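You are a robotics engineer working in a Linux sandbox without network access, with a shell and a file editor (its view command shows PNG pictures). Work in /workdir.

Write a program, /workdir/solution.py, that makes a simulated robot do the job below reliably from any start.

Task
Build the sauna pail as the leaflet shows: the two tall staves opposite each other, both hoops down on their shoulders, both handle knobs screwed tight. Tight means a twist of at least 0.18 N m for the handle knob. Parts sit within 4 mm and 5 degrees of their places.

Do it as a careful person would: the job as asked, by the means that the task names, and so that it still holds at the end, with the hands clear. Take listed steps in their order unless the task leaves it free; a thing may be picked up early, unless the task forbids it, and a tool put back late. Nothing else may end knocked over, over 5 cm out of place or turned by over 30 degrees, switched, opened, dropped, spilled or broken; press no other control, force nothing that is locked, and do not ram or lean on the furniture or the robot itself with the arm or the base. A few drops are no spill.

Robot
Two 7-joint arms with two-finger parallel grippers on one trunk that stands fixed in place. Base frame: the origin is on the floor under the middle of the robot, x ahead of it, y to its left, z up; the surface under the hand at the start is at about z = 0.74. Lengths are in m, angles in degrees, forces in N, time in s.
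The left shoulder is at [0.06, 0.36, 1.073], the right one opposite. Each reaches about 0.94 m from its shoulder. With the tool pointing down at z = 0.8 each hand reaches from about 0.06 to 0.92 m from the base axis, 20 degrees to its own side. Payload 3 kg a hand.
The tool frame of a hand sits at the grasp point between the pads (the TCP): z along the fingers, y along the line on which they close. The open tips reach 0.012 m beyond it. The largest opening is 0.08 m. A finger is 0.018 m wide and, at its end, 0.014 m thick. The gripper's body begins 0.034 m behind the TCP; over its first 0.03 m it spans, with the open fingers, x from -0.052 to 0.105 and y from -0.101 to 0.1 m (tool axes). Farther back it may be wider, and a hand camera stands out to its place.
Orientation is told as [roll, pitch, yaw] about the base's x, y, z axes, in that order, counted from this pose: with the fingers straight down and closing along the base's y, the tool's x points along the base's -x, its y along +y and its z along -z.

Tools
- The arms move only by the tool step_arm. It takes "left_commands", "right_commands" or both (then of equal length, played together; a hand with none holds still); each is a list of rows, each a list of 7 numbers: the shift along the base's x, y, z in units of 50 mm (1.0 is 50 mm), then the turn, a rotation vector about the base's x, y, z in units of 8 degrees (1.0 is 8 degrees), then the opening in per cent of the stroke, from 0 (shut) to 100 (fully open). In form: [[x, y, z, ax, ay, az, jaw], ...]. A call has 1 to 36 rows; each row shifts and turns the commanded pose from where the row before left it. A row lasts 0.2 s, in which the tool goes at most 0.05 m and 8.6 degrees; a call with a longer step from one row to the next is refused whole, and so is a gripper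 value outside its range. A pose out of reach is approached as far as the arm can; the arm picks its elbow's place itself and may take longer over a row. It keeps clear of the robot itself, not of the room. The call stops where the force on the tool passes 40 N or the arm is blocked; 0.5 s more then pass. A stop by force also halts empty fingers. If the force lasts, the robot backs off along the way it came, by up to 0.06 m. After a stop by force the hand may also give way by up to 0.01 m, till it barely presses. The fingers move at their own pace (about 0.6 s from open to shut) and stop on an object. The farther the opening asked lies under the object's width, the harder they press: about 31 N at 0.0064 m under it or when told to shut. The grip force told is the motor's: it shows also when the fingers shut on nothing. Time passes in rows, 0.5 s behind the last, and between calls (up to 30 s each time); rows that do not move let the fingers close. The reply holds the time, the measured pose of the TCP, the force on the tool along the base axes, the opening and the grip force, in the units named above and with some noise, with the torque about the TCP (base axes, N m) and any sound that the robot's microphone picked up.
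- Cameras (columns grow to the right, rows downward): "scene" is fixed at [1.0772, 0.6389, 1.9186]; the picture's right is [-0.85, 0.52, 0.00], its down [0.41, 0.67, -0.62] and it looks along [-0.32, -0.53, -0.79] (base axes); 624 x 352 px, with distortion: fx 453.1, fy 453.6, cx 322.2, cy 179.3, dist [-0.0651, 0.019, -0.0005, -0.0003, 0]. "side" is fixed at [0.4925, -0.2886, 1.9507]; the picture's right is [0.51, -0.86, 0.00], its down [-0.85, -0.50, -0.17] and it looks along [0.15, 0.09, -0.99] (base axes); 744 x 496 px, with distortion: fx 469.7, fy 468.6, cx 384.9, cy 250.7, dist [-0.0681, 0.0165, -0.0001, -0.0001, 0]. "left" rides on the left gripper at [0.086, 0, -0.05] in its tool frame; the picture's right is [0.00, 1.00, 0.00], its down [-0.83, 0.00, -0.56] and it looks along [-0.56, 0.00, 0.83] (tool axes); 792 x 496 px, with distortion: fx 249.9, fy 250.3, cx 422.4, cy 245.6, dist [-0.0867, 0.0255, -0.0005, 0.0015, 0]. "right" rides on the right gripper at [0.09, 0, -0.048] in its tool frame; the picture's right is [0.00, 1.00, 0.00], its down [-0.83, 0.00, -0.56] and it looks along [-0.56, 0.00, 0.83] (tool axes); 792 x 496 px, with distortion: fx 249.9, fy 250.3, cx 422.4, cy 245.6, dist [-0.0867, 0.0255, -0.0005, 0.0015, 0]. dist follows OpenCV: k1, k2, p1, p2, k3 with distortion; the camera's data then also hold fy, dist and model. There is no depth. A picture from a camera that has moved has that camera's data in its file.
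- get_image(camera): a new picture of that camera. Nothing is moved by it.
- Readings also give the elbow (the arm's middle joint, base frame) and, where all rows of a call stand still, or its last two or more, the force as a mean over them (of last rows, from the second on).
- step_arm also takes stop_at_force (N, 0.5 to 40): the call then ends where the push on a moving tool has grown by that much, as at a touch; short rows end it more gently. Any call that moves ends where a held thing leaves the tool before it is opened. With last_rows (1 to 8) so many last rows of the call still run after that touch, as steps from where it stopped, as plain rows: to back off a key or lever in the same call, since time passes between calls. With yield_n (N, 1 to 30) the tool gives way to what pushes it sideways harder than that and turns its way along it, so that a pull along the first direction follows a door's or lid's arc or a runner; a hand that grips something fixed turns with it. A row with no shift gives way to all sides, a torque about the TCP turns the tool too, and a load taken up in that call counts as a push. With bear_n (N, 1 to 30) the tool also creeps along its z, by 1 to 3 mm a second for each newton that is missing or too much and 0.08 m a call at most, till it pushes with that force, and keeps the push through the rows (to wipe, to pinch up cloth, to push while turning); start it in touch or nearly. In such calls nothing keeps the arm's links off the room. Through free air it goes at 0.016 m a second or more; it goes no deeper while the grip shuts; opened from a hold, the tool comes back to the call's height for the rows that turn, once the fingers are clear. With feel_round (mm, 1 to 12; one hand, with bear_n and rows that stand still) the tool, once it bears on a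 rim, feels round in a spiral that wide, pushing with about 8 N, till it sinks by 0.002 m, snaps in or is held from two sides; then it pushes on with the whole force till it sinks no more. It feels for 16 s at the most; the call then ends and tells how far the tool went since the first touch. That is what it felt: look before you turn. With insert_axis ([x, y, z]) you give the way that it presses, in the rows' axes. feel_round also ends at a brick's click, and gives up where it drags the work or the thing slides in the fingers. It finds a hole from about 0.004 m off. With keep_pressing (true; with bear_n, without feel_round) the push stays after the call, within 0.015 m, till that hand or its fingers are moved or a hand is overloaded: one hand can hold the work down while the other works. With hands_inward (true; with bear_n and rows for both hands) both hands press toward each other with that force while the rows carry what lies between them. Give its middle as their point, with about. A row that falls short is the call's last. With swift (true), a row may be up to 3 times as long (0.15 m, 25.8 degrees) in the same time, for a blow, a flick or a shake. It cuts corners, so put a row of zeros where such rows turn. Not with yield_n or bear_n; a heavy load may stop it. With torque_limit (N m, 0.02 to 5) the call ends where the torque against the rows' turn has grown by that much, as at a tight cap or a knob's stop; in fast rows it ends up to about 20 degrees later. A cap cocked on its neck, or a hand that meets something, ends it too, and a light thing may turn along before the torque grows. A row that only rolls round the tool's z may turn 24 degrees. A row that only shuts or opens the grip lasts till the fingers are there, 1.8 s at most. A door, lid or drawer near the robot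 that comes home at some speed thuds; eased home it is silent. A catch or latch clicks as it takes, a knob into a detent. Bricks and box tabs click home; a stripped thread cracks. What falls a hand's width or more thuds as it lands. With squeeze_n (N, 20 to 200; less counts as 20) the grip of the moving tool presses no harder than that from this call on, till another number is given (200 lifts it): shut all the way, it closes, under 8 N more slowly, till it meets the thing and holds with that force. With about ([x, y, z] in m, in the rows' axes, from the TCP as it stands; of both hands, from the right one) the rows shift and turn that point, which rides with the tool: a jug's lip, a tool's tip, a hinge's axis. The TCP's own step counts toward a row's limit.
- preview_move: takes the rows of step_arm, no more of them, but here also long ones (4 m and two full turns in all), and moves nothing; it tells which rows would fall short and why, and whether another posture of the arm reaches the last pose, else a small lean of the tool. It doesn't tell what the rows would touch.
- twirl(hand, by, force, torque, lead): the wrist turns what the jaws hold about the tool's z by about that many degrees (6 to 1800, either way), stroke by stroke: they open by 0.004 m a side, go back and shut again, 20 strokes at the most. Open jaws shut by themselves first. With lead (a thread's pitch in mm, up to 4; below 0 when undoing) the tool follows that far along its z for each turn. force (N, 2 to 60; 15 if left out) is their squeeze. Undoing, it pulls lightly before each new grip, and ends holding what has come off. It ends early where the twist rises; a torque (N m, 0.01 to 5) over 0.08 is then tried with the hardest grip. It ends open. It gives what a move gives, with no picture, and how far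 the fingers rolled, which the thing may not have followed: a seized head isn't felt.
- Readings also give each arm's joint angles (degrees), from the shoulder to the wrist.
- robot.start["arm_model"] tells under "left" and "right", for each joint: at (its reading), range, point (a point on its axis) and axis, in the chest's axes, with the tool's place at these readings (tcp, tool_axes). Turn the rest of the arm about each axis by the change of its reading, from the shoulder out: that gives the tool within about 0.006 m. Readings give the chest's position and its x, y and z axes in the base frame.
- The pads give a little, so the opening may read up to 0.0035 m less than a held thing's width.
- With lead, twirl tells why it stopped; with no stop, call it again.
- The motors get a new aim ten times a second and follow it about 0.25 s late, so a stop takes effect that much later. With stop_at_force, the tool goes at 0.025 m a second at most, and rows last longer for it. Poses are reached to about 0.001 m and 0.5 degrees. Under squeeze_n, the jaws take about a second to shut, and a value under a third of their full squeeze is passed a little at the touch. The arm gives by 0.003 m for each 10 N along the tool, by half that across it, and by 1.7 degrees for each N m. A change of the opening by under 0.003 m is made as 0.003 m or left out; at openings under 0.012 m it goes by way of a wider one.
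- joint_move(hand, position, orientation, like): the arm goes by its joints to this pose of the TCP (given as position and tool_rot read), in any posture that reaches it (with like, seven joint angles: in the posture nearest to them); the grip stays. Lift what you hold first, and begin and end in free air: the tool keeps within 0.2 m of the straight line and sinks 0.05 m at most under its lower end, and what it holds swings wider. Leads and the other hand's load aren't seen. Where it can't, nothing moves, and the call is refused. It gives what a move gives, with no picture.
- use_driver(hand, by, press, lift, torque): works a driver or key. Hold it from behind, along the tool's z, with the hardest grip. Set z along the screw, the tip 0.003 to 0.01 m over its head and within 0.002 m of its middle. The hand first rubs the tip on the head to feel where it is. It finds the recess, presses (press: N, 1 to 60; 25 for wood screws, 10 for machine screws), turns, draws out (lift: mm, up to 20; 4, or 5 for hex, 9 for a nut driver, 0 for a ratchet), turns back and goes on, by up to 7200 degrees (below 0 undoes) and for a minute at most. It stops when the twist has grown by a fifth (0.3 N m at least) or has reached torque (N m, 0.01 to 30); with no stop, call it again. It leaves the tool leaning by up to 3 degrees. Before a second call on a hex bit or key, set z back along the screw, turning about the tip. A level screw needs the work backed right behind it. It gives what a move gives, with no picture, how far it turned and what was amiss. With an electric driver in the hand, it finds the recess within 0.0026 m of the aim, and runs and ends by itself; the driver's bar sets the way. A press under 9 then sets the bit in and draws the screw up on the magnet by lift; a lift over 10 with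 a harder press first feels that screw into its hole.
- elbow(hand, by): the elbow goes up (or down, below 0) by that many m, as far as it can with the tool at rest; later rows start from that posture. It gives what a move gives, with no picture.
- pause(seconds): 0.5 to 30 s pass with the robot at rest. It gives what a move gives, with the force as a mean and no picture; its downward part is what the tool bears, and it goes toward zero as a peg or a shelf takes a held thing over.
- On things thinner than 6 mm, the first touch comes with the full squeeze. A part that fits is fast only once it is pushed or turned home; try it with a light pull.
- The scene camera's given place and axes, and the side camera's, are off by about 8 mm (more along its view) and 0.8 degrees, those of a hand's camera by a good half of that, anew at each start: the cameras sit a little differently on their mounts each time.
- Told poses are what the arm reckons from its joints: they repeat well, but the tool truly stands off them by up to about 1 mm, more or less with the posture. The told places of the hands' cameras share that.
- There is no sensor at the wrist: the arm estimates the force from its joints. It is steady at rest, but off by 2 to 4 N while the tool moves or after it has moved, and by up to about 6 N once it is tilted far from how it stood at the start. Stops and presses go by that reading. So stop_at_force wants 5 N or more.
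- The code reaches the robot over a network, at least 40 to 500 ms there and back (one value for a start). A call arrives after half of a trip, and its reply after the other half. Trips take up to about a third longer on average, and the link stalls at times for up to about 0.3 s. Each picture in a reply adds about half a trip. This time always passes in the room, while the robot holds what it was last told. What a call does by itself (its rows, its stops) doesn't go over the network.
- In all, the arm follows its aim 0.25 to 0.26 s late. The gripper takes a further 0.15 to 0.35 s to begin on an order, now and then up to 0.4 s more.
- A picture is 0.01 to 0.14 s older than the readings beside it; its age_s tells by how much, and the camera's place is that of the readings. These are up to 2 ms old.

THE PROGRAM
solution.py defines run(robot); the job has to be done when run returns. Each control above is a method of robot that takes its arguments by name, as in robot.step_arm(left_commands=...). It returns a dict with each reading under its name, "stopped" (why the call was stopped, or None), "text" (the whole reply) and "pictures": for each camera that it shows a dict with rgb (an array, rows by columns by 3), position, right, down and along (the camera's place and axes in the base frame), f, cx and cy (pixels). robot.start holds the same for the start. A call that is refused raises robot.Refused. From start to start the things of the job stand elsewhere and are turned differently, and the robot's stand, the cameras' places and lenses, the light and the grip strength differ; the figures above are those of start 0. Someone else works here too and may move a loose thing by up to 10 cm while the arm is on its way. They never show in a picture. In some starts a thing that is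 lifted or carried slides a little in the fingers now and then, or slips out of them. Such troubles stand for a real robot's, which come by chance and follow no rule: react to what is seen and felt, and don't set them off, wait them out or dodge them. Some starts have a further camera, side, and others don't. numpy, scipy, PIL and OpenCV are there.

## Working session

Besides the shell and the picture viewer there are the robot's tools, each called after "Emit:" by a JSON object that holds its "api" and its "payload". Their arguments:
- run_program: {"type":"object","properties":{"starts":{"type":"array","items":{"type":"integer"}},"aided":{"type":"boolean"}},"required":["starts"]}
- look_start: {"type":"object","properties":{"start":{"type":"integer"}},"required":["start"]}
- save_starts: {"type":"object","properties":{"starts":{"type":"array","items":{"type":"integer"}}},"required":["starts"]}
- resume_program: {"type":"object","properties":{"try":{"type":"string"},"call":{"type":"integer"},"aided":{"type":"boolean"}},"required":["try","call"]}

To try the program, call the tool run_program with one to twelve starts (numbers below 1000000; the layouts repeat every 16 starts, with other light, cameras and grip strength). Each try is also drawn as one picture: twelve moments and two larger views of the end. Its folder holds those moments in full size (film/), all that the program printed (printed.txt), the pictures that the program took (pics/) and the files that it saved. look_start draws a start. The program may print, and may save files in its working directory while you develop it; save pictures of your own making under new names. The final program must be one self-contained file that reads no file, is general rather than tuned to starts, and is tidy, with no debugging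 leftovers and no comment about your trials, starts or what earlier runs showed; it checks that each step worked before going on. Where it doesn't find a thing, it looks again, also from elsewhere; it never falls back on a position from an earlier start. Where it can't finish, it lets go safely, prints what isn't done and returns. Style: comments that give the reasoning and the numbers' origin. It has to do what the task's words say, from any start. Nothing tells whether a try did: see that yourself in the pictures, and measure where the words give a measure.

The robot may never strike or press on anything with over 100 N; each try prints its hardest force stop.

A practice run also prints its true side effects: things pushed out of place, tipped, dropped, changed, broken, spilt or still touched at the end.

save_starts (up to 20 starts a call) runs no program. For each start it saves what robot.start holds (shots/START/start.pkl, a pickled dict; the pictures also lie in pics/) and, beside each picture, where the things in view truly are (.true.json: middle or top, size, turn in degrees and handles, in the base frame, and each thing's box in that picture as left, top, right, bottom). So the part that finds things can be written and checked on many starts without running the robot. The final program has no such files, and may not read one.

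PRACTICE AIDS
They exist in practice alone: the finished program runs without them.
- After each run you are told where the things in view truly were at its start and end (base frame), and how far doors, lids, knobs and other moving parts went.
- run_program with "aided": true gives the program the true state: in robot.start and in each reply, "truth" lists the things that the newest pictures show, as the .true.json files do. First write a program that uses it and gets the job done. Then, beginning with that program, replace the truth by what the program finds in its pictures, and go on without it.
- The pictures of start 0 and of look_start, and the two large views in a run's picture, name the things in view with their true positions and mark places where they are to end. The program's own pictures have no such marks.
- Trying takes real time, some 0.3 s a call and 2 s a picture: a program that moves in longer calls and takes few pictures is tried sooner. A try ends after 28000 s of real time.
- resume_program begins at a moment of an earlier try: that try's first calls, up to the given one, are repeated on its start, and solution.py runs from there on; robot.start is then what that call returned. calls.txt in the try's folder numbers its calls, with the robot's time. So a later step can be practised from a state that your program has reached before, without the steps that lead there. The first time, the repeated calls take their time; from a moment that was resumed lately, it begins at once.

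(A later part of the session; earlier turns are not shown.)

```bash
cd /workdir && cat dev/src/30_vision.py
```

```text
# ------------------------------------------------------------------ vision
# Things are found roughly by their colour against the blue table, then exactly by laying their
# model's outline on the edges in the pictures.

class View:
    """One picture of a hand's camera."""

    def __init__(self, picture, arm):
        self.arm, self.lens = arm, picture
        self.told, self.tool = camera_pose(picture), arm.pose
        self.hand = [Thing("hand", shape, pose) for shape, pose in arm.hand_bodies(arm.pose, arm.width)]
        self.rgb = cv2.GaussianBlur(picture["rgb"].astype(np.float32), (0, 0), 0.7)
        self.carved = None

    @property
    def pose(self):
        return self.told @ self.arm.mount

    def project(self, points):
        """Pixels (column, row) of points in the base frame, by OpenCV's lens model."""
        local = carry(inverse(self.pose), points)
        x, y = np.moveaxis(np.clip(local[..., :2] / np.maximum(local[..., 2:], 1e-3), -3, 3), -1, 0)
        k1, k2, p1, p2, k3 = self.lens["dist"]
        r2 = x * x + y * y
        gain = 1 + r2 * (k1 + r2 * (k2 + r2 * k3))
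        return np.stack([self.lens["f"] * (x * gain + 2 * p1 * x * y + p2 * (r2 + 2 * x * x)) + self.lens["cx"],
                         self.lens["fy"] * (y * gain + 2 * p2 * x * y + p1 * (r2 + 2 * y * y)) + self.lens["cy"]], -1)

    def shows(self, points):
        """Which points are in the picture, short of its border and of the gripper's body, which
        fills the last tenth of the rows."""
        pixels = self.project(points)
        rows, columns = self.rgb.shape[:2]
        ahead = carry(inverse(self.pose), points)[..., 2] > 0.02
        return ahead & (pixels > 6).all(axis=-1) & (pixels < (columns - 6, rows - 6)).all(axis=-1)

    def outline(self, group, things):
        """The visible samples of the group's outlines and hole rims: point, tangent, outward
        direction, and what lies beyond (TABLE_BEYOND...)."""
        eye, found = self.pose[:3, 3], []
        for thing in group:
            shape, pose = thing.shape, self.pose_of(thing)
            rays = shape.points - carry(inverse(pose), eye)
            front = [(rays * side).sum(axis=1) < 0 for side in (shape.one, shape.two)]
            keep = np.where(shape.hole, front[0], front[0] != front[1])
            outward = unit(np.cross(shape.tangents, rays))
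            outward *= np.sign((outward * (shape.one + shape.two)).sum(axis=1))[:, None]
            outward[shape.hole] = shape.two[shape.hole]
            kind = np.where(shape.hole, HOLE_BEYOND, LIGHT_BEYOND if shape is LINER else TABLE_BEYOND)
            found.append(np.c_[carry(pose, shape.points), shape.tangents @ pose[:3, :3].T, outward @ pose[:3, :3].T, kind][keep])
        found = np.vstack(found)
        found = found[self.shows(found[:, :3])]
        # Rays that pass beside a sample tell whether it is hidden and what it stands against, then
        # whether it borders on a mere crack, and last whether it only just peeps out from behind something.
        others = [t for t in things if t not in group]
        for among, aside, least in ((things, 0.0006, 0.006), (things, 0.0025, 0.006), (others, -0.002, -0.001)):
            room = Room([Thing(t.name, t.shape, self.pose_of(t)) for t in among] + self.hand)
            rays, hole = found[:, :3] + aside * found[:, 6:9] - eye, found[:, 9] == HOLE_BEYOND
            beyond = (room.first_hit(eye, rays) - 1) * np.linalg.norm(rays, axis=1)
            if aside > 0:
                landing = eye[:2] + rays[:, :2] * (TABLE - eye[2]) / np.minimum(rays[:, 2:], -1e-6)
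                free = np.isinf(beyond) & ((landing > TABLE_TOP[0]) & (landing < TABLE_TOP[1])).all(axis=1)
                found[~(free | hole), 9] = THING_BEYOND
            found = found[beyond > np.where(hole, -0.001, least)]
        # An edge that is seen end on gets no more say than the pixels that it covers.
        found = found[np.unique(self.project(found[:, :3]) // 2, axis=0, return_index=True)[1]]
        return found[:, :3], found[:, 3:6], found[:, 6:9], found[:, 9].astype(int)

    def pose_of(self, thing):
        """Where a thing is in this picture: a held one has moved on with the hand since."""
        return self.tool @ thing.local if thing.parent is self.arm else thing.pose

    def edges(self, points, tangents, outward, kind, reach):
        """Seeks the edge within `reach` across each sample. Gives how far off it lies (px), how
        the sample's pixel follows its point (px per m), and the edge's contrast."""
        pixels = self.project(points)
        along = unit(self.project(points + 1e-4 * tangents) - pixels)
        across = np.c_[-along[:, 1], along[:, 0]]
        slope = np.stack([((self.project(points + step) - pixels) * across).sum(axis=1)
                          for step in 1e-4 * np.eye(3)], axis=1) / 1e-4
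        sense = np.sign((slope * outward).sum(axis=1))[:, None]
        across, slope = across * sense, slope * sense
        step = np.maximum(np.linalg.norm(slope, axis=1) * reach, 2.0) / 10
        offsets = step[:, None] * np.arange(-11, 12)
        half = np.maximum(step, 1.0)[:, None]
        inner, outer = (sample(self.rgb, pixels[:, None] + (offsets + s * half)[..., None] * across[:, None])
                        for s in (-1, 1))
        change = outer - inner
        # From wood to the table the colour turns bluer, which it doesn't to a shaded face.
        # A hole is simply darker, and whatever lies round the black liner is lighter or bluer.
        light = np.linalg.norm(inner[..., ::2], axis=2).mean(axis=1, keepdims=True) + 10
        bluer = (outer[..., 2] * inner[..., 0] - inner[..., 2] * outer[..., 0]) / light + 0.1 * change[..., 2]
        contrast = np.choose(kind[:, None], [bluer, -0.5 * change[..., 0], 0.3 * np.linalg.norm(change, axis=2),
                                             change.mean(axis=2) + np.abs(change[..., 2] - change[..., 0])])
        middle = contrast[:, 1:-1]
        peaks = (middle >= contrast[:, :-2]) & (middle > contrast[:, 2:])
        best = np.argmax(peaks * middle * np.exp(-0.005 * np.arange(-10, 11) ** 2), axis=1)
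        each = np.arange(len(best))
        a, b, c = (contrast[each, best + k] for k in range(3))
        off = step * (best - 10 + np.clip(0.5 * (a - c) / np.minimum(a - 2 * b + c, -1e-6), -0.5, 0.5))
        return off, slope, b * peaks[each, best]

    def materials(self):
        """Per pixel, from 0 to 1: not the table (or hidden by the hand), wood or copper, black."""
        if self.carved is None:
            # The table is the bluest thing at its height; its colour takes out the camera's cast.
            spots = np.dstack([GRID, np.full(GRID.shape[:2], TABLE)])[::8, ::8]
            red, _, blue = sample(self.rgb, self.project(spots))[self.shows(spots)].T + 5
            ratio = np.percentile(blue / red, 80)
            light = np.median(blue[blue / red > 0.95 * ratio])
            red, blue = self.rgb[..., 0] * ratio / 1.36, self.rgb[..., 2]
            hue = (blue - red) / (blue + red + 20)  # 0.14 on the table, 0 on grey, under -0.15 on wood
            warm, dark = np.clip((-0.06 - hue) / 0.1, 0, 1), np.clip((0.55 - blue / light) / 0.15, 0, 1)
            solid, black = np.maximum(np.clip((0.08 - hue) / 0.05, 0, 1), dark), dark * (1 - warm)
            self.carved = cv2.dilate(np.dstack([solid, warm, black]).astype(np.float32), np.ones((3, 3)))
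            for part in self.hand:
                corners = carry(part.pose, part.shape.skin)
                self.paint(self.carved, corners[self.shows(corners)], (1, 0, 0), 7)
        return self.carved

    def paint(self, image, corners, colour, margin):
        """Fills the convex outline of the corners, and so many pixels round it."""
        if self.shows(corners).any():
            hull = cv2.convexHull(self.project(corners).astype(np.int32))
            cv2.fillConvexPoly(image, hull, colour)
            cv2.polylines(image, [hull], True, colour, 2 * margin + 1)

    def surprise(self, things, material):
        """Per pixel: 1 where that material shows beside all these things, -2 where the table shows."""
        like = self.materials()[..., material].copy()
        for thing in things:
            for solid in thing.shape.solids:
                self.paint(like, carry(thing.pose, solid), 0, 2)
        return cv2.GaussianBlur(like - 2 * (1 - self.materials()[..., 0]), (0, 0), 1)

    def wood_in(self, stave, things):
        """Of the rays that would meet the stave and nothing else, how many find wood, and how many don't.
        Wood has at most 0.6 of its red in blue, the walls and the hand 0.9 or more."""
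        eye, rays = self.pose[:3, 3], RAYS @ self.pose[:3, :3].T
        rays = rays[np.isfinite(Room([stave]).first_hit(eye, rays)) & self.shows(eye + rays)]
        rays = rays[np.isinf(Room([t for t in things if t is not stave] + self.hand).first_hit(eye, rays))]
        pixels = self.project(eye + rays).round().astype(int)
        red, _, blue = self.rgb[pixels[:, 1], pixels[:, 0]].T
        return np.bincount(blue > 0.75 * red, minlength=2)


TABLE_BEYOND, HOLE_BEYOND, THING_BEYOND, LIGHT_BEYOND = range(4)
WARM, BLACK = 1, 2
FAINT = 5.0  # grey levels; the cameras' grain stays under this
RAYS = np.array(box(np.arange(-0.5, 0.5, 0.012), np.arange(-1, 0.85, 0.012), [1]))  # 3 px apart, up the picture's middle


def camera_pose(picture):
    pose = frame(picture["position"])
    pose[:3, :3] = Rotation.from_matrix(np.array([picture[k] for k in ("right", "down", "along")]).T).as_matrix()
    return pose


def sample(image, pixels, outside=0):
    pixels = pixels.astype(np.float32)
    return cv2.remap(image, pixels[..., 0], pixels[..., 1], cv2.INTER_LINEAR, borderValue=outside)


def spread(shift, turn):
    """How far a pose may be off, as one standard deviation: three shifts in mm, three turns in degrees."""
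    return np.r_[np.array(shift) / 1000, np.radians(turn)]


STANDING = spread((10, 10, 0.5), (0.1, 0.1, 10))
MOUNT = spread((8, 8, 8), (0.5, 0.5, 0.5))  # after the robot's description


def fit(thing, views, things, freedom=STANDING, reach=0.004, pivot=None, calibrate=False):
    """Moves the thing, with what rests on it, till its outline lies on the pictures' edges. It turns
    about the pivot (else its own origin). With `calibrate` the camera's mount is fitted too."""
    group = [t for t in things if thing in (t, t.parent)]
    pivot = thing.pose if pivot is None else pivot
    scale = np.r_[freedom, MOUNT if calibrate else []]
    total = np.zeros(len(scale))

    def levers(points, slope, about):
        return np.c_[slope @ about[:3, :3], np.cross(points - about[:3, 3], slope) @ about[:3, :3]]

    for now in np.geomspace(reach, 0.001, 3 + int(reach / 0.002)):
        rows, offs, weights, widths = [], [], [], []
        for view in views:
            points, tangents, outward, kind = view.outline(group, things)
            if len(points):
                off, slope, contrast = view.edges(points, tangents, outward, kind, now)
                rows.append(np.c_[levers(points, slope, pivot), -levers(points, slope, view.pose)][:, :len(scale)])
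                offs.append(off)
                weights.append(np.clip(contrast / FAINT - 1, 0, 1) * np.where(kind == THING_BEYOND, 0.4, 1))
                widths.append(np.maximum(0.5, np.linalg.norm(slope, axis=1) * now / 4))
        if not rows:
            return
        rows, offs, weights, widths = (np.concatenate(a) for a in (rows, offs, weights, widths))
        rows = rows * scale
        # Neighbouring samples share their errors: all count as no more than 80 independent ones.
        weights = weights * min(1, 80 * len(views) / (weights.sum() + 1e-9))
        step = np.zeros(len(scale))
        for _ in range(12):
            weighted = rows.T * (weights / (widths ** 2 + (offs - rows @ step) ** 2))  # Cauchy's weights
            step = np.linalg.solve(weighted @ rows + np.eye(len(scale)), weighted @ offs - total)
        total += step
        step = step * scale
        thing.pose = pivot @ twist(step[:6]) @ inverse(pivot) @ thing.pose
        pivot = pivot @ twist(step[:6])
        if calibrate:
            views[0].arm.mount = views[0].arm.mount @ twist(step[6:])


def match(group, views, things):
    """The share of the group's visible outline that has an edge on it, and the number of samples.
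    Edges against other things count less, as they may be faint, or be the other thing's."""
    good = count = 0
    for view in views:
        points, tangents, outward, kind = view.outline(group, things)
        if len(points):
            off, slope, contrast = view.edges(points, tangents, outward, kind, 0.002)
            found = (np.abs(off) < np.maximum(1.5, 0.0012 * np.linalg.norm(slope, axis=1))) & (contrast > 1.5 * FAINT)
            weights = np.where(kind == THING_BEYOND, 0.25, 1)
            good += weights @ found
            count += weights.sum()
    return good / max(count, 1), count


CELL = 0.002
GRID = np.stack(np.meshgrid(np.arange(0.35, 1.1, CELL), np.arange(-0.85, 0.55, CELL), indexing="ij"), axis=-1)


def filled(views, points, material):
    """For each point, how surely no picture shows the table through it, and how surely it is then
    filled by that material."""
    solid, like = 1.0, 0.0
    for view in views:
        values = sample(view.materials(), np.where(view.shows(points)[..., None], view.project(points), -9), (1, 0, 0))
        solid, like = np.minimum(solid, values[..., 0]), np.maximum(like, values[..., material])
    return solid, solid * like


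def bare_table(views, things):
    """The cells of GRID that have nothing on them but these things, and lie 12 mm from all else."""
    points = np.dstack([GRID, np.full(GRID.shape[:2], TABLE)])
    bare = (filled(views, points, WARM)[0] < 0.5) | inside(things, points + 0.002 * UP, 0.012)
    bare = cv2.morphologyEx(bare.astype(np.uint8), cv2.MORPH_CLOSE, np.ones((15, 15)))  # what they hide
    return cv2.erode(bare, np.ones((13, 13)), borderValue=0)


def candidates(group, views, material, yaws, others, count=4):
    """The likeliest poses of a group on the table, as it would stand if turned by one of the yaws
    and shifted. Two level cuts through it are matched against what the pictures leave filled."""
    origin = group[0].position * (1, 1, 0)
    corners = np.vstack([carry(t.pose, t.shape.corners) for t in group]) - origin
    size = int(np.linalg.norm(corners[:, :2], axis=1).max() / CELL) + 9
    patch = CELL * (np.moveaxis(np.indices((2 * size + 1,) * 2), 0, -1) - size)
    shadow = np.zeros(patch.shape[:2], np.uint8)
    for thing in group:
        for solid in thing.shape.solids:
            cells = np.round((carry(thing.pose, solid) - origin)[:, 1::-1] / CELL + size).astype(np.int32)
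            cv2.fillConvexPoly(shadow, cv2.convexHull(cells), 1)
    away = cv2.distanceTransform(1 - shadow, cv2.DIST_L2, 3) * CELL
    ring = (away > 0.004) & (away < 0.014)
    scores, pairs = 0, []
    for share in (0.3, 0.9):
        z = TABLE + share * (corners[:, 2].max() - TABLE)
        points = np.dstack([GRID, np.full(GRID.shape[:2], z)])
        cut = inside(group, np.dstack([patch, np.full(patch.shape[:2], z)]) + origin, 0.0012)
        solid, like = filled(views, points, material) * ~inside(others, points, 0.003)
        pairs += [(like, cut / cut.sum()), (solid, ring / -ring.sum())]
    for seen, template in pairs:
        turned = (cv2.warpAffine(template, cv2.getRotationMatrix2D((size, size), yaw, 1), template.shape) for yaw in yaws)
        scores = scores + np.array([cv2.filter2D(seen.astype(np.float32), -1, t) for t in turned])
    best, poses = scores.max(axis=0), []
    for _ in range(count):
        cell = np.unravel_index(best.argmax(), best.shape)
        if best[cell] < 0.2:  # a perfect match makes 2
            break
        poses.append(frame((*GRID[cell], 0), yaws[scores[:, cell[0], cell[1]].argmax()]) @ shifted(group[0].pose, -origin))
        best[np.linalg.norm(GRID - GRID[cell], axis=2) < 0.025] = 0
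    return poses


def fallen_candidates(thing, views, material, others, top, count=12):
    """The likeliest poses of a thing that may lie or lean anyhow: where it accounts for most of what
    the others don't. Random poses are tried, and the best 60 are shaken ever more finely."""
    surprises = [view.surprise(others, material) for view in views]
    random = np.random.default_rng(0)
    middle = thing.shape.skin.mean(axis=0)
    body = random.choice(thing.shape.skin, 80) - middle
    radii = np.sqrt(body.var(axis=0).sum() - body.var(axis=0))  # of gyration, about its three axes

    def score(points):
        total = sum(sample(surprise, view.project(points)) for view, surprise in zip(views, surprises))
        return np.where((points[..., 2] < TABLE - 0.002) | inside(others, points, -0.002), -len(views), total)

    def rate(turns, places):
        return score(body @ turns.transpose(0, 2, 1) + places[:, None]).mean(axis=1)

    cells = GRID[::4, ::4][top[::4, ::4] > 0]
    spots = np.array([np.c_[cells, np.full(len(cells), TABLE + z)] for z in np.arange(0.005, 0.25, 0.01)])
    spots = spots.reshape(-1, 3)[np.argsort(-score(spots).ravel())[:200]]
    turns = Rotation.from_quat(random.normal(size=(12000, 4))).as_matrix()
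    places = random.choice(spots, len(turns)) - (turns @ random.choice(body, len(turns))[..., None])[..., 0]
    best = np.argsort(-rate(turns, places))[:60]
    for size in np.geomspace(0.02, 0.0015, 30):
        shake = size * random.normal(size=(60 * 30, 6)) * random.random((60 * 30, 1))
        shake[::30] = 0
        turns = np.repeat(turns[best], 30, axis=0) @ Rotation.from_rotvec(shake[:, 3:] / radii).as_matrix()
        places = np.repeat(places[best], 30, axis=0) + shake[:, :3]
        rates = rate(turns, places)
        best = 30 * np.arange(60) + rates.reshape(60, 30).argmax(axis=1)
    best = sorted(best, key=lambda k: -rates[k])[:count]
    print('rates', np.round(rates[best], 2))
    return [shifted(twist(np.r_[-turns[k] @ middle, Rotation.from_matrix(turns[k]).as_rotvec()]), places[k]) for k in best if rates[k] > 0]


def inside(things, points, margin):
    flat, found = points.reshape(-1, 3), np.zeros(points[..., 0].size, bool)
    for thing in things:
        local = carry(inverse(thing.pose), flat)
        near = ((local > thing.shape.low - margin) & (local < thing.shape.high + margin)).all(axis=1)
        if near.any():
            found[near] |= thing.shape.distance(local[near]) < margin
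    return found.reshape(points.shape[:-1])
```

```bash
cd /workdir && cat dev/src/40_arm.py dev/src/50_bench.py
```

```text
# ------------------------------------------------------------------ the arms

class Trouble(Exception):
    """A step did not go as it should."""


Posture = namedtuple("Posture", "last_joint swivel stretch elbow bodies")
# Lengths of a row, which lasts 0.2 s. The arm stops 0.25 s late and gives 3 mm for each 10 N,
# so at the NEAR pace even a rigid thing met by surprise takes less than 100 N.
FREE, NEAR, FINE = 0.04, 0.014, 0.005
ROW_TURN = 8.0
STROKE = 0.08
EMPTY = 0.001  # an opening of half the thinnest wall


def coordinates(pose, near_yaw):
    """A tool's position, yaw, lean and roll, with the yaw within half a turn of the given one."""
    yaw, lean, roll = tool_angles(pose)
    return np.r_[pose[:3, 3], near_yaw + wrap(yaw - near_yaw), lean, roll]


def pose_at(point):
    return tool(point[:3], *point[3:])


def line(start, end, pace, turn=ROW_TURN):
    """The coordinates for each row on the straight way from the start's to the end's."""
    change = end - start
    rows = max(np.linalg.norm(change[:3]) / pace, np.hypot(abs(change[3]) + abs(change[5]), change[4]) / turn)
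    # It sets off and arrives gently, since the arm lags behind its aim and would cut corners.
    steps = np.array([0.3, 0.7] + [1] * (int(rows) - 1) + [0.7, 0.3] if rows >= 1 else [0.5, 0.5])
    return list(start + np.outer(np.cumsum(steps) / steps.sum(), change)) if rows > 0.01 else []


class Arm:
    def __init__(self, robot, name):
        self.robot, self.name = robot, name
        self.held = self.lost = self.grip = None
        self.grasp = None  # the held thing's pose in the tool frame, as it was taken or as it last slid
        self.in_sight = False  # whether the last picture agreed with that
        self.source = self.target = None  # the held thing's places: where it was, where it is to go
        self.opening = STROKE
        self.calibrated = False
        self.mount = np.eye(4)  # how the camera truly sits, counted from its told place
        self.read(robot.start)
        self.camera = inverse(self.pose) @ camera_pose(robot.start["pictures"][name])

        model = robot.start["arm_model"][name]
        chest = frame(robot.start["chest position"])
        chest[:3, :3] = np.transpose(robot.start["chest axes"])
        points, axes = np.array(model["point"]), np.array(model["axis"])
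        tool_axes = np.array(model["tool_axes"])
        shoulder, elbow, wrist = points[[0, 3, 4]]
        self.shoulder = carry(chest, shoulder)
        self.upper_arm, self.forearm = np.linalg.norm(elbow - shoulder), np.linalg.norm(wrist - elbow)
        self.crook = np.arccos(abs(axes[4] @ unit(elbow - wrist)))  # the elbow lies off the forearm's axis
        # Where the wrist's centre lies in the tool frame, for each value of the last joint.
        self.sense = np.sign(axes[6] @ tool_axes[2])
        self.last_joint = np.arange(model["range"][6][0] + 5, model["range"][6][1] - 4, 2.0)
        turns = np.outer(-self.sense * (self.last_joint - model["at"][6]), UP)
        self.wrists = Rotation.from_rotvec(turns, degrees=True).apply(tool_axes @ (wrist - model["tcp"]))

    def read(self, reply):
        roll, pitch, yaw = reply[self.name + "_tool_rot"]
        self.pose = tool(reply[self.name + "_position"], yaw, pitch, roll)
        self.width = reply[self.name + "_gripper_width"]
        self.twist = reply[self.name + "_moment"][2]
        self.joints = reply[self.name + "_joint angles"]
        self.elbow = np.array(reply[self.name + "_elbow"])
        return reply

    @property
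    def position(self):
        return self.pose[:3, 3]

    @property
    def here(self):
        return coordinates(self.pose, 0)

    def posture(self, pose, last_joint=None):
        """How the arm would stand for this tool pose with the elbow as high as it can be, or None.
        Where either end of the last joint's range would do, a rough value for it tells which."""
        back = -pose[:3, 2]
        wrist = carry(pose, self.wrists)
        inward = unit((self.wrists * (1, 1, 0)) @ pose[:3, :3].T)
        stretch = np.linalg.norm(self.shoulder - wrist, axis=1)
        home = unit(self.shoulder - wrist)
        corner = np.arccos(np.clip((stretch ** 2 + self.forearm ** 2 - self.upper_arm ** 2)
                                   / (2 * stretch * self.forearm), -1, 1))
        # The forearm's axis lies on a cone round the line to the shoulder, and square to joint 6.
        a, b = (home * inward).sum(axis=1), home @ back
        meet = np.cos(corner + self.crook) / np.hypot(a, b)
        rise = np.arctan2(b, a) + np.arccos(np.clip(meet, -1, 1))
        axis = np.cos(rise)[:, None] * inward + np.sin(rise)[:, None] * back
        bulge, top = (unit(v - (v * home).sum(axis=1)[:, None] * home) for v in (axis, UP))
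        swivel = np.degrees(np.arccos(np.clip((bulge * top).sum(axis=1), -1, 1)))
        # 7 mm short of the straight arm; joint 6 ends at a rise of -89 and 123 degrees.
        valid = (stretch < self.upper_arm + self.forearm - 0.007) & (meet < 0.995) & (rise > -1.4) & (rise < 2.0)
        valid &= (swivel < 60) & (last_joint is None or np.abs(self.last_joint - last_joint) < 150)
        if not valid.any():
            return None
        k = np.argmin(np.where(valid, swivel, np.inf))
        hinge = np.cross(back, -inward[k])
        links = []
        for shape, x in ((WRIST, -inward[k]), (FOREARM, axis[k])):
            link = frame(wrist[k])
            link[:3, :3] = np.array([x, hinge, np.cross(x, hinge)]).T
            links.append((shape, link))
        elbow = wrist[k] + self.forearm * (np.cos(corner[k]) * home[k] + np.sin(corner[k]) * bulge[k])
        return Posture(self.last_joint[k], swivel[k], stretch[k], elbow, links)

    @staticmethod
    def hand_bodies(pose, opening):
        return [(HAND, pose)] + [(FINGER, pose @ frame(yaw=side) @ frame((0, opening / 2, 0))) for side in (0, 180)]

    def path(self, legs):
        """Straight lines through (pose, pace) pairs, each with the shorter turn."""
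        points = [self.here]
        for pose, pace in legs:
            points += line(points[-1], coordinates(pose, points[-1][3]), pace)
        return points

    def rows(self, path):
        """Rows for step_arm along a path that begins where the tool is."""
        poses = [pose_at(point) for point in path]
        return [[*map(float, (b[:3, 3] - a[:3, 3]) / 0.05),
                 *map(float, Rotation.from_matrix(b[:3, :3] @ a[:3, :3].T).as_rotvec(degrees=True) / 8),
                 100 * self.opening / STROKE] for a, b in zip(poses, poses[1:])]

    def step(self, rows, **options):
        """Plays the rows and tells why they stopped short, if they did."""
        for k in range(0, len(rows), 36):
            reply = self.read(self.robot.step_arm(**{self.name + "_commands": rows[k:k + 36]}, **options))
            if self.held is not None and (self.width < EMPTY or "left the tool" in str(reply["stopped"])):
                self.lose()
            if reply["stopped"]:
                return reply["stopped"]
        return None

    def lose(self):
        self.lost, self.held = self.held, None
        self.lost.place = Place(on_table(self.lost.pose))
        raise Trouble(f"the {self.lost.name} is not in the fingers")

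    def still(self, count):
        return [[0] * 6 + [100 * self.opening / STROKE]] * count

    def move(self, path, rest=0):
        """A move through free air."""
        stopped = self.step(self.rows(path) + self.still(rest))
        if stopped:
            raise Trouble(f"the {self.name} arm was stopped: {stopped}")
        shift, turn = apart(self.pose, pose_at(path[-1]))
        if shift > 0.008 or turn > 5:
            raise Trouble(f"the {self.name} arm fell short")

    def go(self, *legs, rest=0):
        self.move(self.path(legs), rest)

    def touch(self, *poses, force=8, pace=FINE):
        """A slow move that ends early on contact: as a rule at twice the force reading's error."""
        self.step(self.rows(self.path([(pose, pace) for pose in poses])), stop_at_force=force)

    def set_opening(self, opening):
        self.opening = opening
        self.step(self.still(2))

    def look(self):
        picture = self.robot.get_image(camera=self.name)["pictures"][self.name]
        self.pose = camera_pose(picture) @ inverse(self.camera)  # the newest reading of the tool
        return View(picture, self)


# ------------------------------------------------------------------ the bench
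# What is known of the things, and the skills that all steps share: travel, look, pick and place.

Grip = namedtuple("Grip", "pose width opening cost")  # the pose is the tool's, in the thing's frame
# Shares of matched outline. The staves' play costs a group of parts some of its share; a single
# thing needs more, since a bar that is shifted along itself still matches with its long edges.
SURE, CERTAIN = 0.65, 0.78
FEW = 15  # samples: with fewer in sight, a picture tells nothing of a thing
CLEAR = 0.016  # kept round the hand and its load on the way
SNUG = 0.003  # the least gap between the hand and what it works beside
CEILING = 1.25
# Flat pads fix a held thing but for sliding along them and turning about the closing line.
# A tall stave that has slid down to its round stud can turn about that as well.
IN_HAND = spread((1, 2, 1), (0.7, 1, 0.3))
SLID = spread((5, 2, 5), (0.7, 8, 0.3))
BY_THE_STUD = spread((5, 2, 5), (2, 8, 5))
LEANING = spread((0.3, 0.3, 0.5), (0.6, 0.6, 0.7))  # a tenon's play in its slot
STUCK = spread((3, 3, 5), (5, 5, 5))
SETTLED = spread((0.5, 0.5, 0.5), (0.05, 0.05, 0.2))
# Aims (x, y, yaw) for a part that catches: the same once more, then about one clearance to each side.
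NUDGES = [(0, 0, 0), (0, 0, 0), (0.0012, 0, 0.7), (-0.0012, 0, -0.7), (0, 0.0012, -0.7), (0, -0.0012, 0.7)]
OVERVIEW = [(0.6, -0.45, 0), (0.7, -0.2, -70), (0.6, 0.05, 10), (0.7, -0.2, 100)]  # x, y, yaw: they cover the table
# What a thing is made of, the yaws for the rough search, and the turns that only the edges tell apart.
HALF_TURN = range(0, 180, 4)
APPEARANCE = {BOTTOM: (WARM, [0], (0, -10, 10, -20, -30)), RACK: (WARM, HALF_TURN, (0, 180)), LINER: (BLACK, [0], [0]),
              WIDE_HOOP: (WARM, HALF_TURN, [0]), NARROW_HOOP: (WARM, HALF_TURN, [0]), BAR: (WARM, HALF_TURN, [0]),
              KNOB: (WARM, [0], (0, 20, 40))}


class Bench:
    def __init__(self, robot):
        self.robot = robot
        self.left, self.right = Arm(robot, "left"), Arm(robot, "right")
        self.things = []
        self.top = None  # the cells of GRID that are bare table but for the things

    def group(self, thing):
        return [thing] + [t for t in self.things if t.parent is thing]

    def room(self, without=()):
        return Room(t for t in self.things if t not in without)

    # -------------------------------------------------------------- keeping clear

    @staticmethod
    def gaps(arm, pose, posture, opening, room, load=None):
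        """Free space from the arm and its load to each thing and, last, to the table."""
        bodies = arm.hand_bodies(pose, opening) + posture.bodies
        if load is not None:
            bodies.append((load.shape, pose @ load.local))
        return np.r_[room.gaps(bodies), min(carry(p, s.corners)[:, 2].min() for s, p in bodies) - TABLE]

    def column(self, arm, pose, opening, room, rise):
        """As gaps, for the hand coming down to a pose from `rise` above it, and what that costs:
        a swivelled elbow, an arm near its full stretch. The arm has to keep 3 mm of reach for
        corrections, and its last joint to one end of its range."""
        poses = [backed(pose, height) for height in np.linspace(0, rise, 2 + int(rise / 0.06))]
        postures = list(itertools.takewhile(bool, map(arm.posture, poses)))
        if (len(postures) < len(poses) or np.ptp([p.last_joint for p in postures]) > 150
                or max(p.stretch for p in postures) > arm.upper_arm + arm.forearm - 0.01):
            return None, np.inf
        gaps = np.min([self.gaps(arm, *pair, opening, room) for pair in zip(poses, postures)], axis=0)
        return gaps, max((p.swivel / 30) ** 2 + max(0, p.stretch - 0.69) / 0.02 for p in postures)

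    def effort(self, arm, pose, grip, room, rise=0.05):
        """What it costs to have the hand at this grip on a thing at that pose; infinite if it can't be."""
        gaps, cost = self.column(arm, pose @ grip.pose, grip.opening, room, rise)
        if gaps is None or gaps[:-1].min() < SNUG or gaps[-1] < 0.0005:
            return np.inf
        return cost + grip.cost + SNUG / gaps[:-1].min()

    def route(self, arm, goal):
        """A path to a tool pose: straight up, across, straight down; the shortest one that is clear.
        The hand turns the way round that its last joint has room for."""
        room, opening = self.room([arm.held]), arm.width if arm.held else max(arm.width, arm.opening)
        first, arrival = arm.here, arm.posture(goal)
        if arrival is None:
            raise Trouble(f"the {arm.name} arm does not reach so far")
        last = coordinates(goal, first[3] + arm.sense * (arm.joints[6] - arrival.last_joint))

        def posture(point):
            return arm.posture(pose_at(point), arm.joints[6] - arm.sense * (point[3] - first[3]))

        def clear(point):
            # Close to its ends the way is taken slowly, and may pass nearer.
            least = min(CLEAR, *(0.006 + np.linalg.norm((point - p)[:2]) / 4 for p in (first, last)))
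            stand = posture(point)
            return stand is not None and self.gaps(arm, pose_at(point), stand, opening, room, arm.held).min() >= least

        def raised(point, z):
            higher = (np.r_[point[:2], height, point[3:]] for height in np.arange(z, point[2], -0.005))
            return next(filter(posture, higher), point)

        # A way may bend once, at any stage of the hand's turn. It costs the rows that it takes.
        ways, bends = [], [np.zeros(3)] + [size * heading(a) for a in range(0, 360, 45) for size in (0.07, 0.14)]
        for z in np.arange(min(first[2], last[2]), CEILING, 0.015):
            start, end = raised(first, z), raised(last, z)
            if clear(start) and clear(end):
                spots, turns = np.hsplit(np.linspace(start, end, 3), 2)
                vias = [[np.r_[spot + bend, turn]] for spot, bend, turn in itertools.product(spots, bends, turns)]
                # A long turn may need a detour to where the arm reaches with the hand any way round.
                inner = (arm.shoulder + 0.5 * unit((spots[1] - arm.shoulder) * (1, 1, 0))) * (1, 1, 0) + spots[1] * UP
                for via in [[], *vias, [np.r_[inner, turn] for turn in turns]]:
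                    points = [start, *via, end]
                    rows = np.linalg.norm(np.diff(points, axis=0) / np.repeat([FREE, ROW_TURN], 3), axis=1)
                    ways.append(((start[2] + end[2]) / NEAR + rows.sum() + 3 * len(via), points))
        for _, points in sorted(ways, key=lambda way: way[0]):
            legs = list(zip(points, points[1:]))
            samples = [point for a, b in legs for point in line(a, b, 0.02, 10)]
            if clear(points[1]) and all(clear(point) for k in (3, 1, 0, 2) for point in samples[k::4]):
                across = [point for a, b in legs for point in line(a, b, FREE)]
                return [first] + line(first, points[0], NEAR) + across + line(points[-1], last, NEAR)
        raise Trouble(f"no clear way for the {arm.name} arm")

    def travel(self, arm, goal):
        arm.move(self.route(arm, goal), rest=1)
        # The arm swivels its elbow down to get round its joints' limits, and leaves it there.
        posture = arm.posture(arm.pose, arm.joints[6])
        if posture is not None and arm.elbow[2] < posture.elbow[2] - 0.015:
            arm.read(self.robot.elbow(hand=arm.name, by=float(posture.elbow[2] - arm.elbow[2])))

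    def park(self, arm):
        """Off to the arm's own side, short of the table and above everything on it."""
        pose = tool((0.45, np.copysign(0.5, arm.shoulder[1]), 1.12))
        if apart(arm.pose, pose)[0] > 0.02:
            self.travel(arm, pose)

    # -------------------------------------------------------------- looking

    def shown(self, thing, views):
        """Whether the pictures show the thing, and what rests on it, at its present pose."""
        group = self.group(thing)
        share, count = match(group, views, self.things)
        return count >= FEW and share >= (SURE if thing.parent or len(group) > 1 else CERTAIN)

    def track(self, thing, views, freedom=STANDING, reach=0.004, start=None):
        """Corrects the thing's pose, if the pictures show it near where it is thought to be. The fit
        sets out from what is known without it, level on the table, so that errors don't add up."""
        before = thing.pose
        thing.pose = on_table(before) if start is None else start
        fit(thing, views, self.things, freedom, reach)
        if self.shown(thing, views):
            return True
        thing.pose = before
        return False

    def search(self, thing, views, freedom=STANDING):
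        """Looks all over the table for a thing, in whatever turn."""
        before, group = thing.pose, self.group(thing)
        others = [t for t in self.things if t not in group]
        material, yaws, turns = APPEARANCE[thing.shape]
        best = SURE if len(group) > 1 else CERTAIN, None
        for pose in candidates(group, views, material, yaws, others):
            for turn in turns:
                thing.pose = frame(pose[:3, 3], turn) @ frame(-pose[:3, 3]) @ pose
                fit(thing, views, others + group, freedom, reach=0.008)
                share, count = match(group, views, others + group)
                if count >= FEW and share > best[0] and Room(others).gaps([(thing.shape, thing.pose)]).min(initial=1) > -0.003:
                    best = share, thing.pose
        thing.pose = before if best[1] is None else best[1]
        return best[1] is not None

    def viewpoint(self, arm, target, yaw, lean, height):
        """A tool pose over the target, or as near to that as the arm can safely get."""
        inward = unit((arm.shoulder - target) * (1, 1, 0))
        for rise, back in sorted(itertools.product(np.arange(0, 0.25, 0.05), repeat=2), key=sum):
            pose = tool(target + back * inward + (height + rise) * UP, yaw, lean)
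            gaps, cost = self.column(arm, pose, STROKE, self.room([arm.held]), 0.05)
            if cost < 1 and gaps.min() >= 0.025:
                return pose
        return None

    def views_of(self, arm, target, angles, height, back=0.0):
        """Pictures with the hand at each (yaw, lean), over the target or `back` from it on the camera's side."""
        views = []
        for yaw, lean in angles:
            pose = self.viewpoint(arm, target - back * heading(yaw), yaw, lean, height)
            if pose is not None:
                self.travel(arm, pose)
                views.append(arm.look())
        return views

    def confirm(self, arm, thing, views):
        """Makes sure of a thing's place before the hand comes nearer. If someone has moved it, it
        is sought, and the step has to be planned anew."""
        if not self.track(thing, views):
            if not self.search(thing, views):
                self.seek(arm, thing)
            raise Trouble(f"the {thing.name} is not where it was")

    def seek(self, arm, thing):
        """Looks for a thing from high over its last place, and then over the whole table."""
        views = []
        for x, y, yaw in [(*thing.position[:2], 0), (*thing.position[:2], 90), *OVERVIEW]:
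            views += self.views_of(arm, np.array([x, y, TABLE]), [(yaw, 0)], 0.3)
            if views and self.search(thing, views):
                return True
        return False

    def sits(self, thing, seat, views):
        """Whether the pictures show the thing on that seat, or stuck on its way down to it. It is
        put where they show it, or else on the seat."""
        thing.place = seat
        self.track(seat.parent, views)
        best = CERTAIN, None
        for rise in np.arange(0, 0.07, 0.008):
            thing.pose = shifted(seat.pose, rise * UP)
            fit(thing, views, self.things, STUCK if rise else LEANING, 0.008 if rise else 0.003)
            share, count = match([thing], views, self.things)
            say('sits', thing.name, round(rise, 3), f'{share:.2f} n={count:.0f}', delta(seat.pose, thing.pose))
            if count >= FEW and share >= SURE and thing.rests_on(seat):
                thing.place = seat
                return True
            if count >= FEW and share > best[0]:
                best = share, thing.place
        thing.place = best[1] or seat
        return best[1] is not None

    def follow(self, arm, views):
        """Corrects the pose of the held thing in the fingers."""
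        thing, pivot = arm.held, tool(arm.position, tool_angles(arm.pose)[0])

        def trial(slide, swing, freedom, reach):
            thing.pose = pivot @ frame((0, 0, slide), pitch=swing) @ inverse(pivot) @ arm.pose @ arm.grasp
            fit(thing, views, self.things, freedom, reach, pivot)
            return (*match([thing], views, self.things), thing.local)

        before = thing.local
        share, count, local = trial(0, 0, IN_HAND, 0.004)
        if count >= FEW and share < CERTAIN:
            # It may have slid down the pads, as far as a stud is long, or swung about the closing line.
            freedom = BY_THE_STUD if arm.width < arm.grip.width - 0.003 else SLID
            slid = max((trial(slide, swing, freedom, 0.008) for slide in np.arange(0, 0.04, 0.009) for swing in (0, -7, 7, -15, 15)),
                       key=lambda result: result[0] * min(result[1], count))
            if slid[0] * min(slid[1] / count, 1) > max(SURE, share + 0.15):
                share, count, arm.grasp = slid
                local = arm.grasp
        arm.in_sight = count < FEW or share >= SURE  # the pail hides what goes down beside it
        thing.local = local if count >= FEW and share >= SURE else before

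    # -------------------------------------------------------------- handling

    def pick(self, arm, thing, grip, target, lift=0.05):
        """Hovers over the thing, looks once more, takes it, lifts it clear and sees how it hangs."""
        top = carry(thing.pose, thing.shape.corners)[:, 2].max()
        rise = max(0.0, top - (thing.pose @ grip.pose)[2, 3]) + 0.035  # the fingertips stay 20 mm over it
        arm.opening = grip.opening
        self.travel(arm, shifted(thing.pose @ grip.pose, rise * UP))
        self.confirm(arm, thing.parent or thing, [arm.look()])
        pose = thing.pose @ grip.pose
        arm.go((shifted(pose, rise * UP), NEAR), (pose, 0.01))
        arm.set_opening(0.0)
        arm.held, arm.grip, arm.grasp, arm.source, arm.target = thing, grip, inverse(grip.pose), thing.place, target
        thing.place = Place(arm.grasp, arm)
        if arm.width < EMPTY or abs(arm.width - grip.width) > 0.003:
            arm.lose()
        arm.go((shifted(pose, lift * UP), NEAR), rest=1)
        self.watch(arm, target)

    def release(self, arm, place):
        arm.held.place, arm.held = place, None
        arm.set_opening(arm.grip.opening)

    @staticmethod
    def holding(arm, seat, offset=(0, 0, 0), yaw=0):
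        """The tool pose that puts the held thing at that offset from a seat."""
        return seat.pose @ frame(offset, yaw) @ inverse(arm.held.local)

    def suits(self, arm, seat):
        """Whether the thing can be seated as it now sits in the fingers. A knob has to lie on the wrist's axis."""
        grip = arm.grip._replace(pose=inverse(arm.grasp))
        slide, swing = apart(grip.pose, arm.grip.pose)
        if slide < 0.002 and swing < 2:
            return arm.in_sight
        return arm.in_sight and arm.held.shape is not KNOB and self.effort(arm, seat.pose, grip, self.room([arm.held])) < np.inf

    def watch(self, arm, seat):
        """Looks at the held thing on its way to a seat, and gives the picture."""
        view = arm.look()
        self.follow(arm, [view])
        if seat is not arm.source and not self.suits(arm, seat):
            raise Trouble(f"the {arm.held.name} has slid in the fingers")
        return view

    def lower(self, arm, seat, stops, surveyed=False):
        """Brings the held thing down onto a seat and lets go. It looks at each stop, which is an
        offset from the seat, and then goes exactly over the next one before it sinks. A thing
        that catches may just tilt in the fingers, unfelt, so the picture has to show it down.
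        It shows the thing and the seat together, so that most errors of the camera cancel."""
        thing, base = arm.held, seat.parent

        def look():
            views = [self.watch(arm, seat)]
            if not surveyed:
                self.track(base, views, SETTLED, reach=0.002, start=base.pose)

        self.travel(arm, self.holding(arm, seat, stops[0]))
        views = [self.watch(arm, seat)]
        if not surveyed:
            self.confirm(arm, base, views)
        for here, there in zip(stops, stops[1:] + [(0, 0, -0.003)]):
            for x, y, yaw in NUDGES:
                above, below = (self.holding(arm, seat, (there[0] + x, there[1] + y, z), yaw) for z in (here[2], there[2]))
                arm.touch(above, below)
                if thing.shape in (SHORT, TALL) and 0.002 < thing.excess(seat) < TENON - 0.0025:
                    arm.touch(below, force=20)  # the tenon has entered, but binds
                look()
                say('excess', thing.name, round(1e3 * thing.excess(seat), 1), 'of', round(1e3 * there[2]), delta(seat.pose, thing.pose))
                if thing.excess(seat) < max(there[2] + 0.005, TOLERANCE):
                    break
                back = max(0.002, self.holding(arm, seat, here)[2, 3] - arm.position[2])
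                arm.go((shifted(arm.pose, back * UP), FINE), rest=1)
                look()
            else:
                raise Trouble(f"the {thing.name} is caught")
        self.release(arm, seat)

    def put_down(self, arm, place):
        """Sets the held thing on the table."""
        self.travel(arm, self.holding(arm, place, (0, 0, 0.03)))
        self.follow(arm, [arm.look()])
        arm.touch(self.holding(arm, place, (0, 0, -0.002)))
        self.release(arm, place)

    def free_places(self, thing, turns=(0,), pitch=0.025, despite=()):
        """Poses for a thing between the others on the table, those nearest to its own first."""
        room, here = self.room([*self.group(thing), *despite]), on_table(thing.pose)
        shifts = pitch * np.arange(-16, 17)
        for x, y, turn in sorted(itertools.product(shifts, shifts, turns), key=lambda p: np.linalg.norm((p[0], p[1], p[2] / 900))):
            pose = frame(here[:3, 3] + (x, y, 0), yaw_of(here) + turn)
            cells = (carry(pose, thing.shape.skin)[None, :, :2] - GRID[0, 0]) / CELL
            if sample(self.top, cells[..., ::-1]).all() and room.gaps([(thing.shape, pose)]).min() > 0.012:
                yield pose
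```

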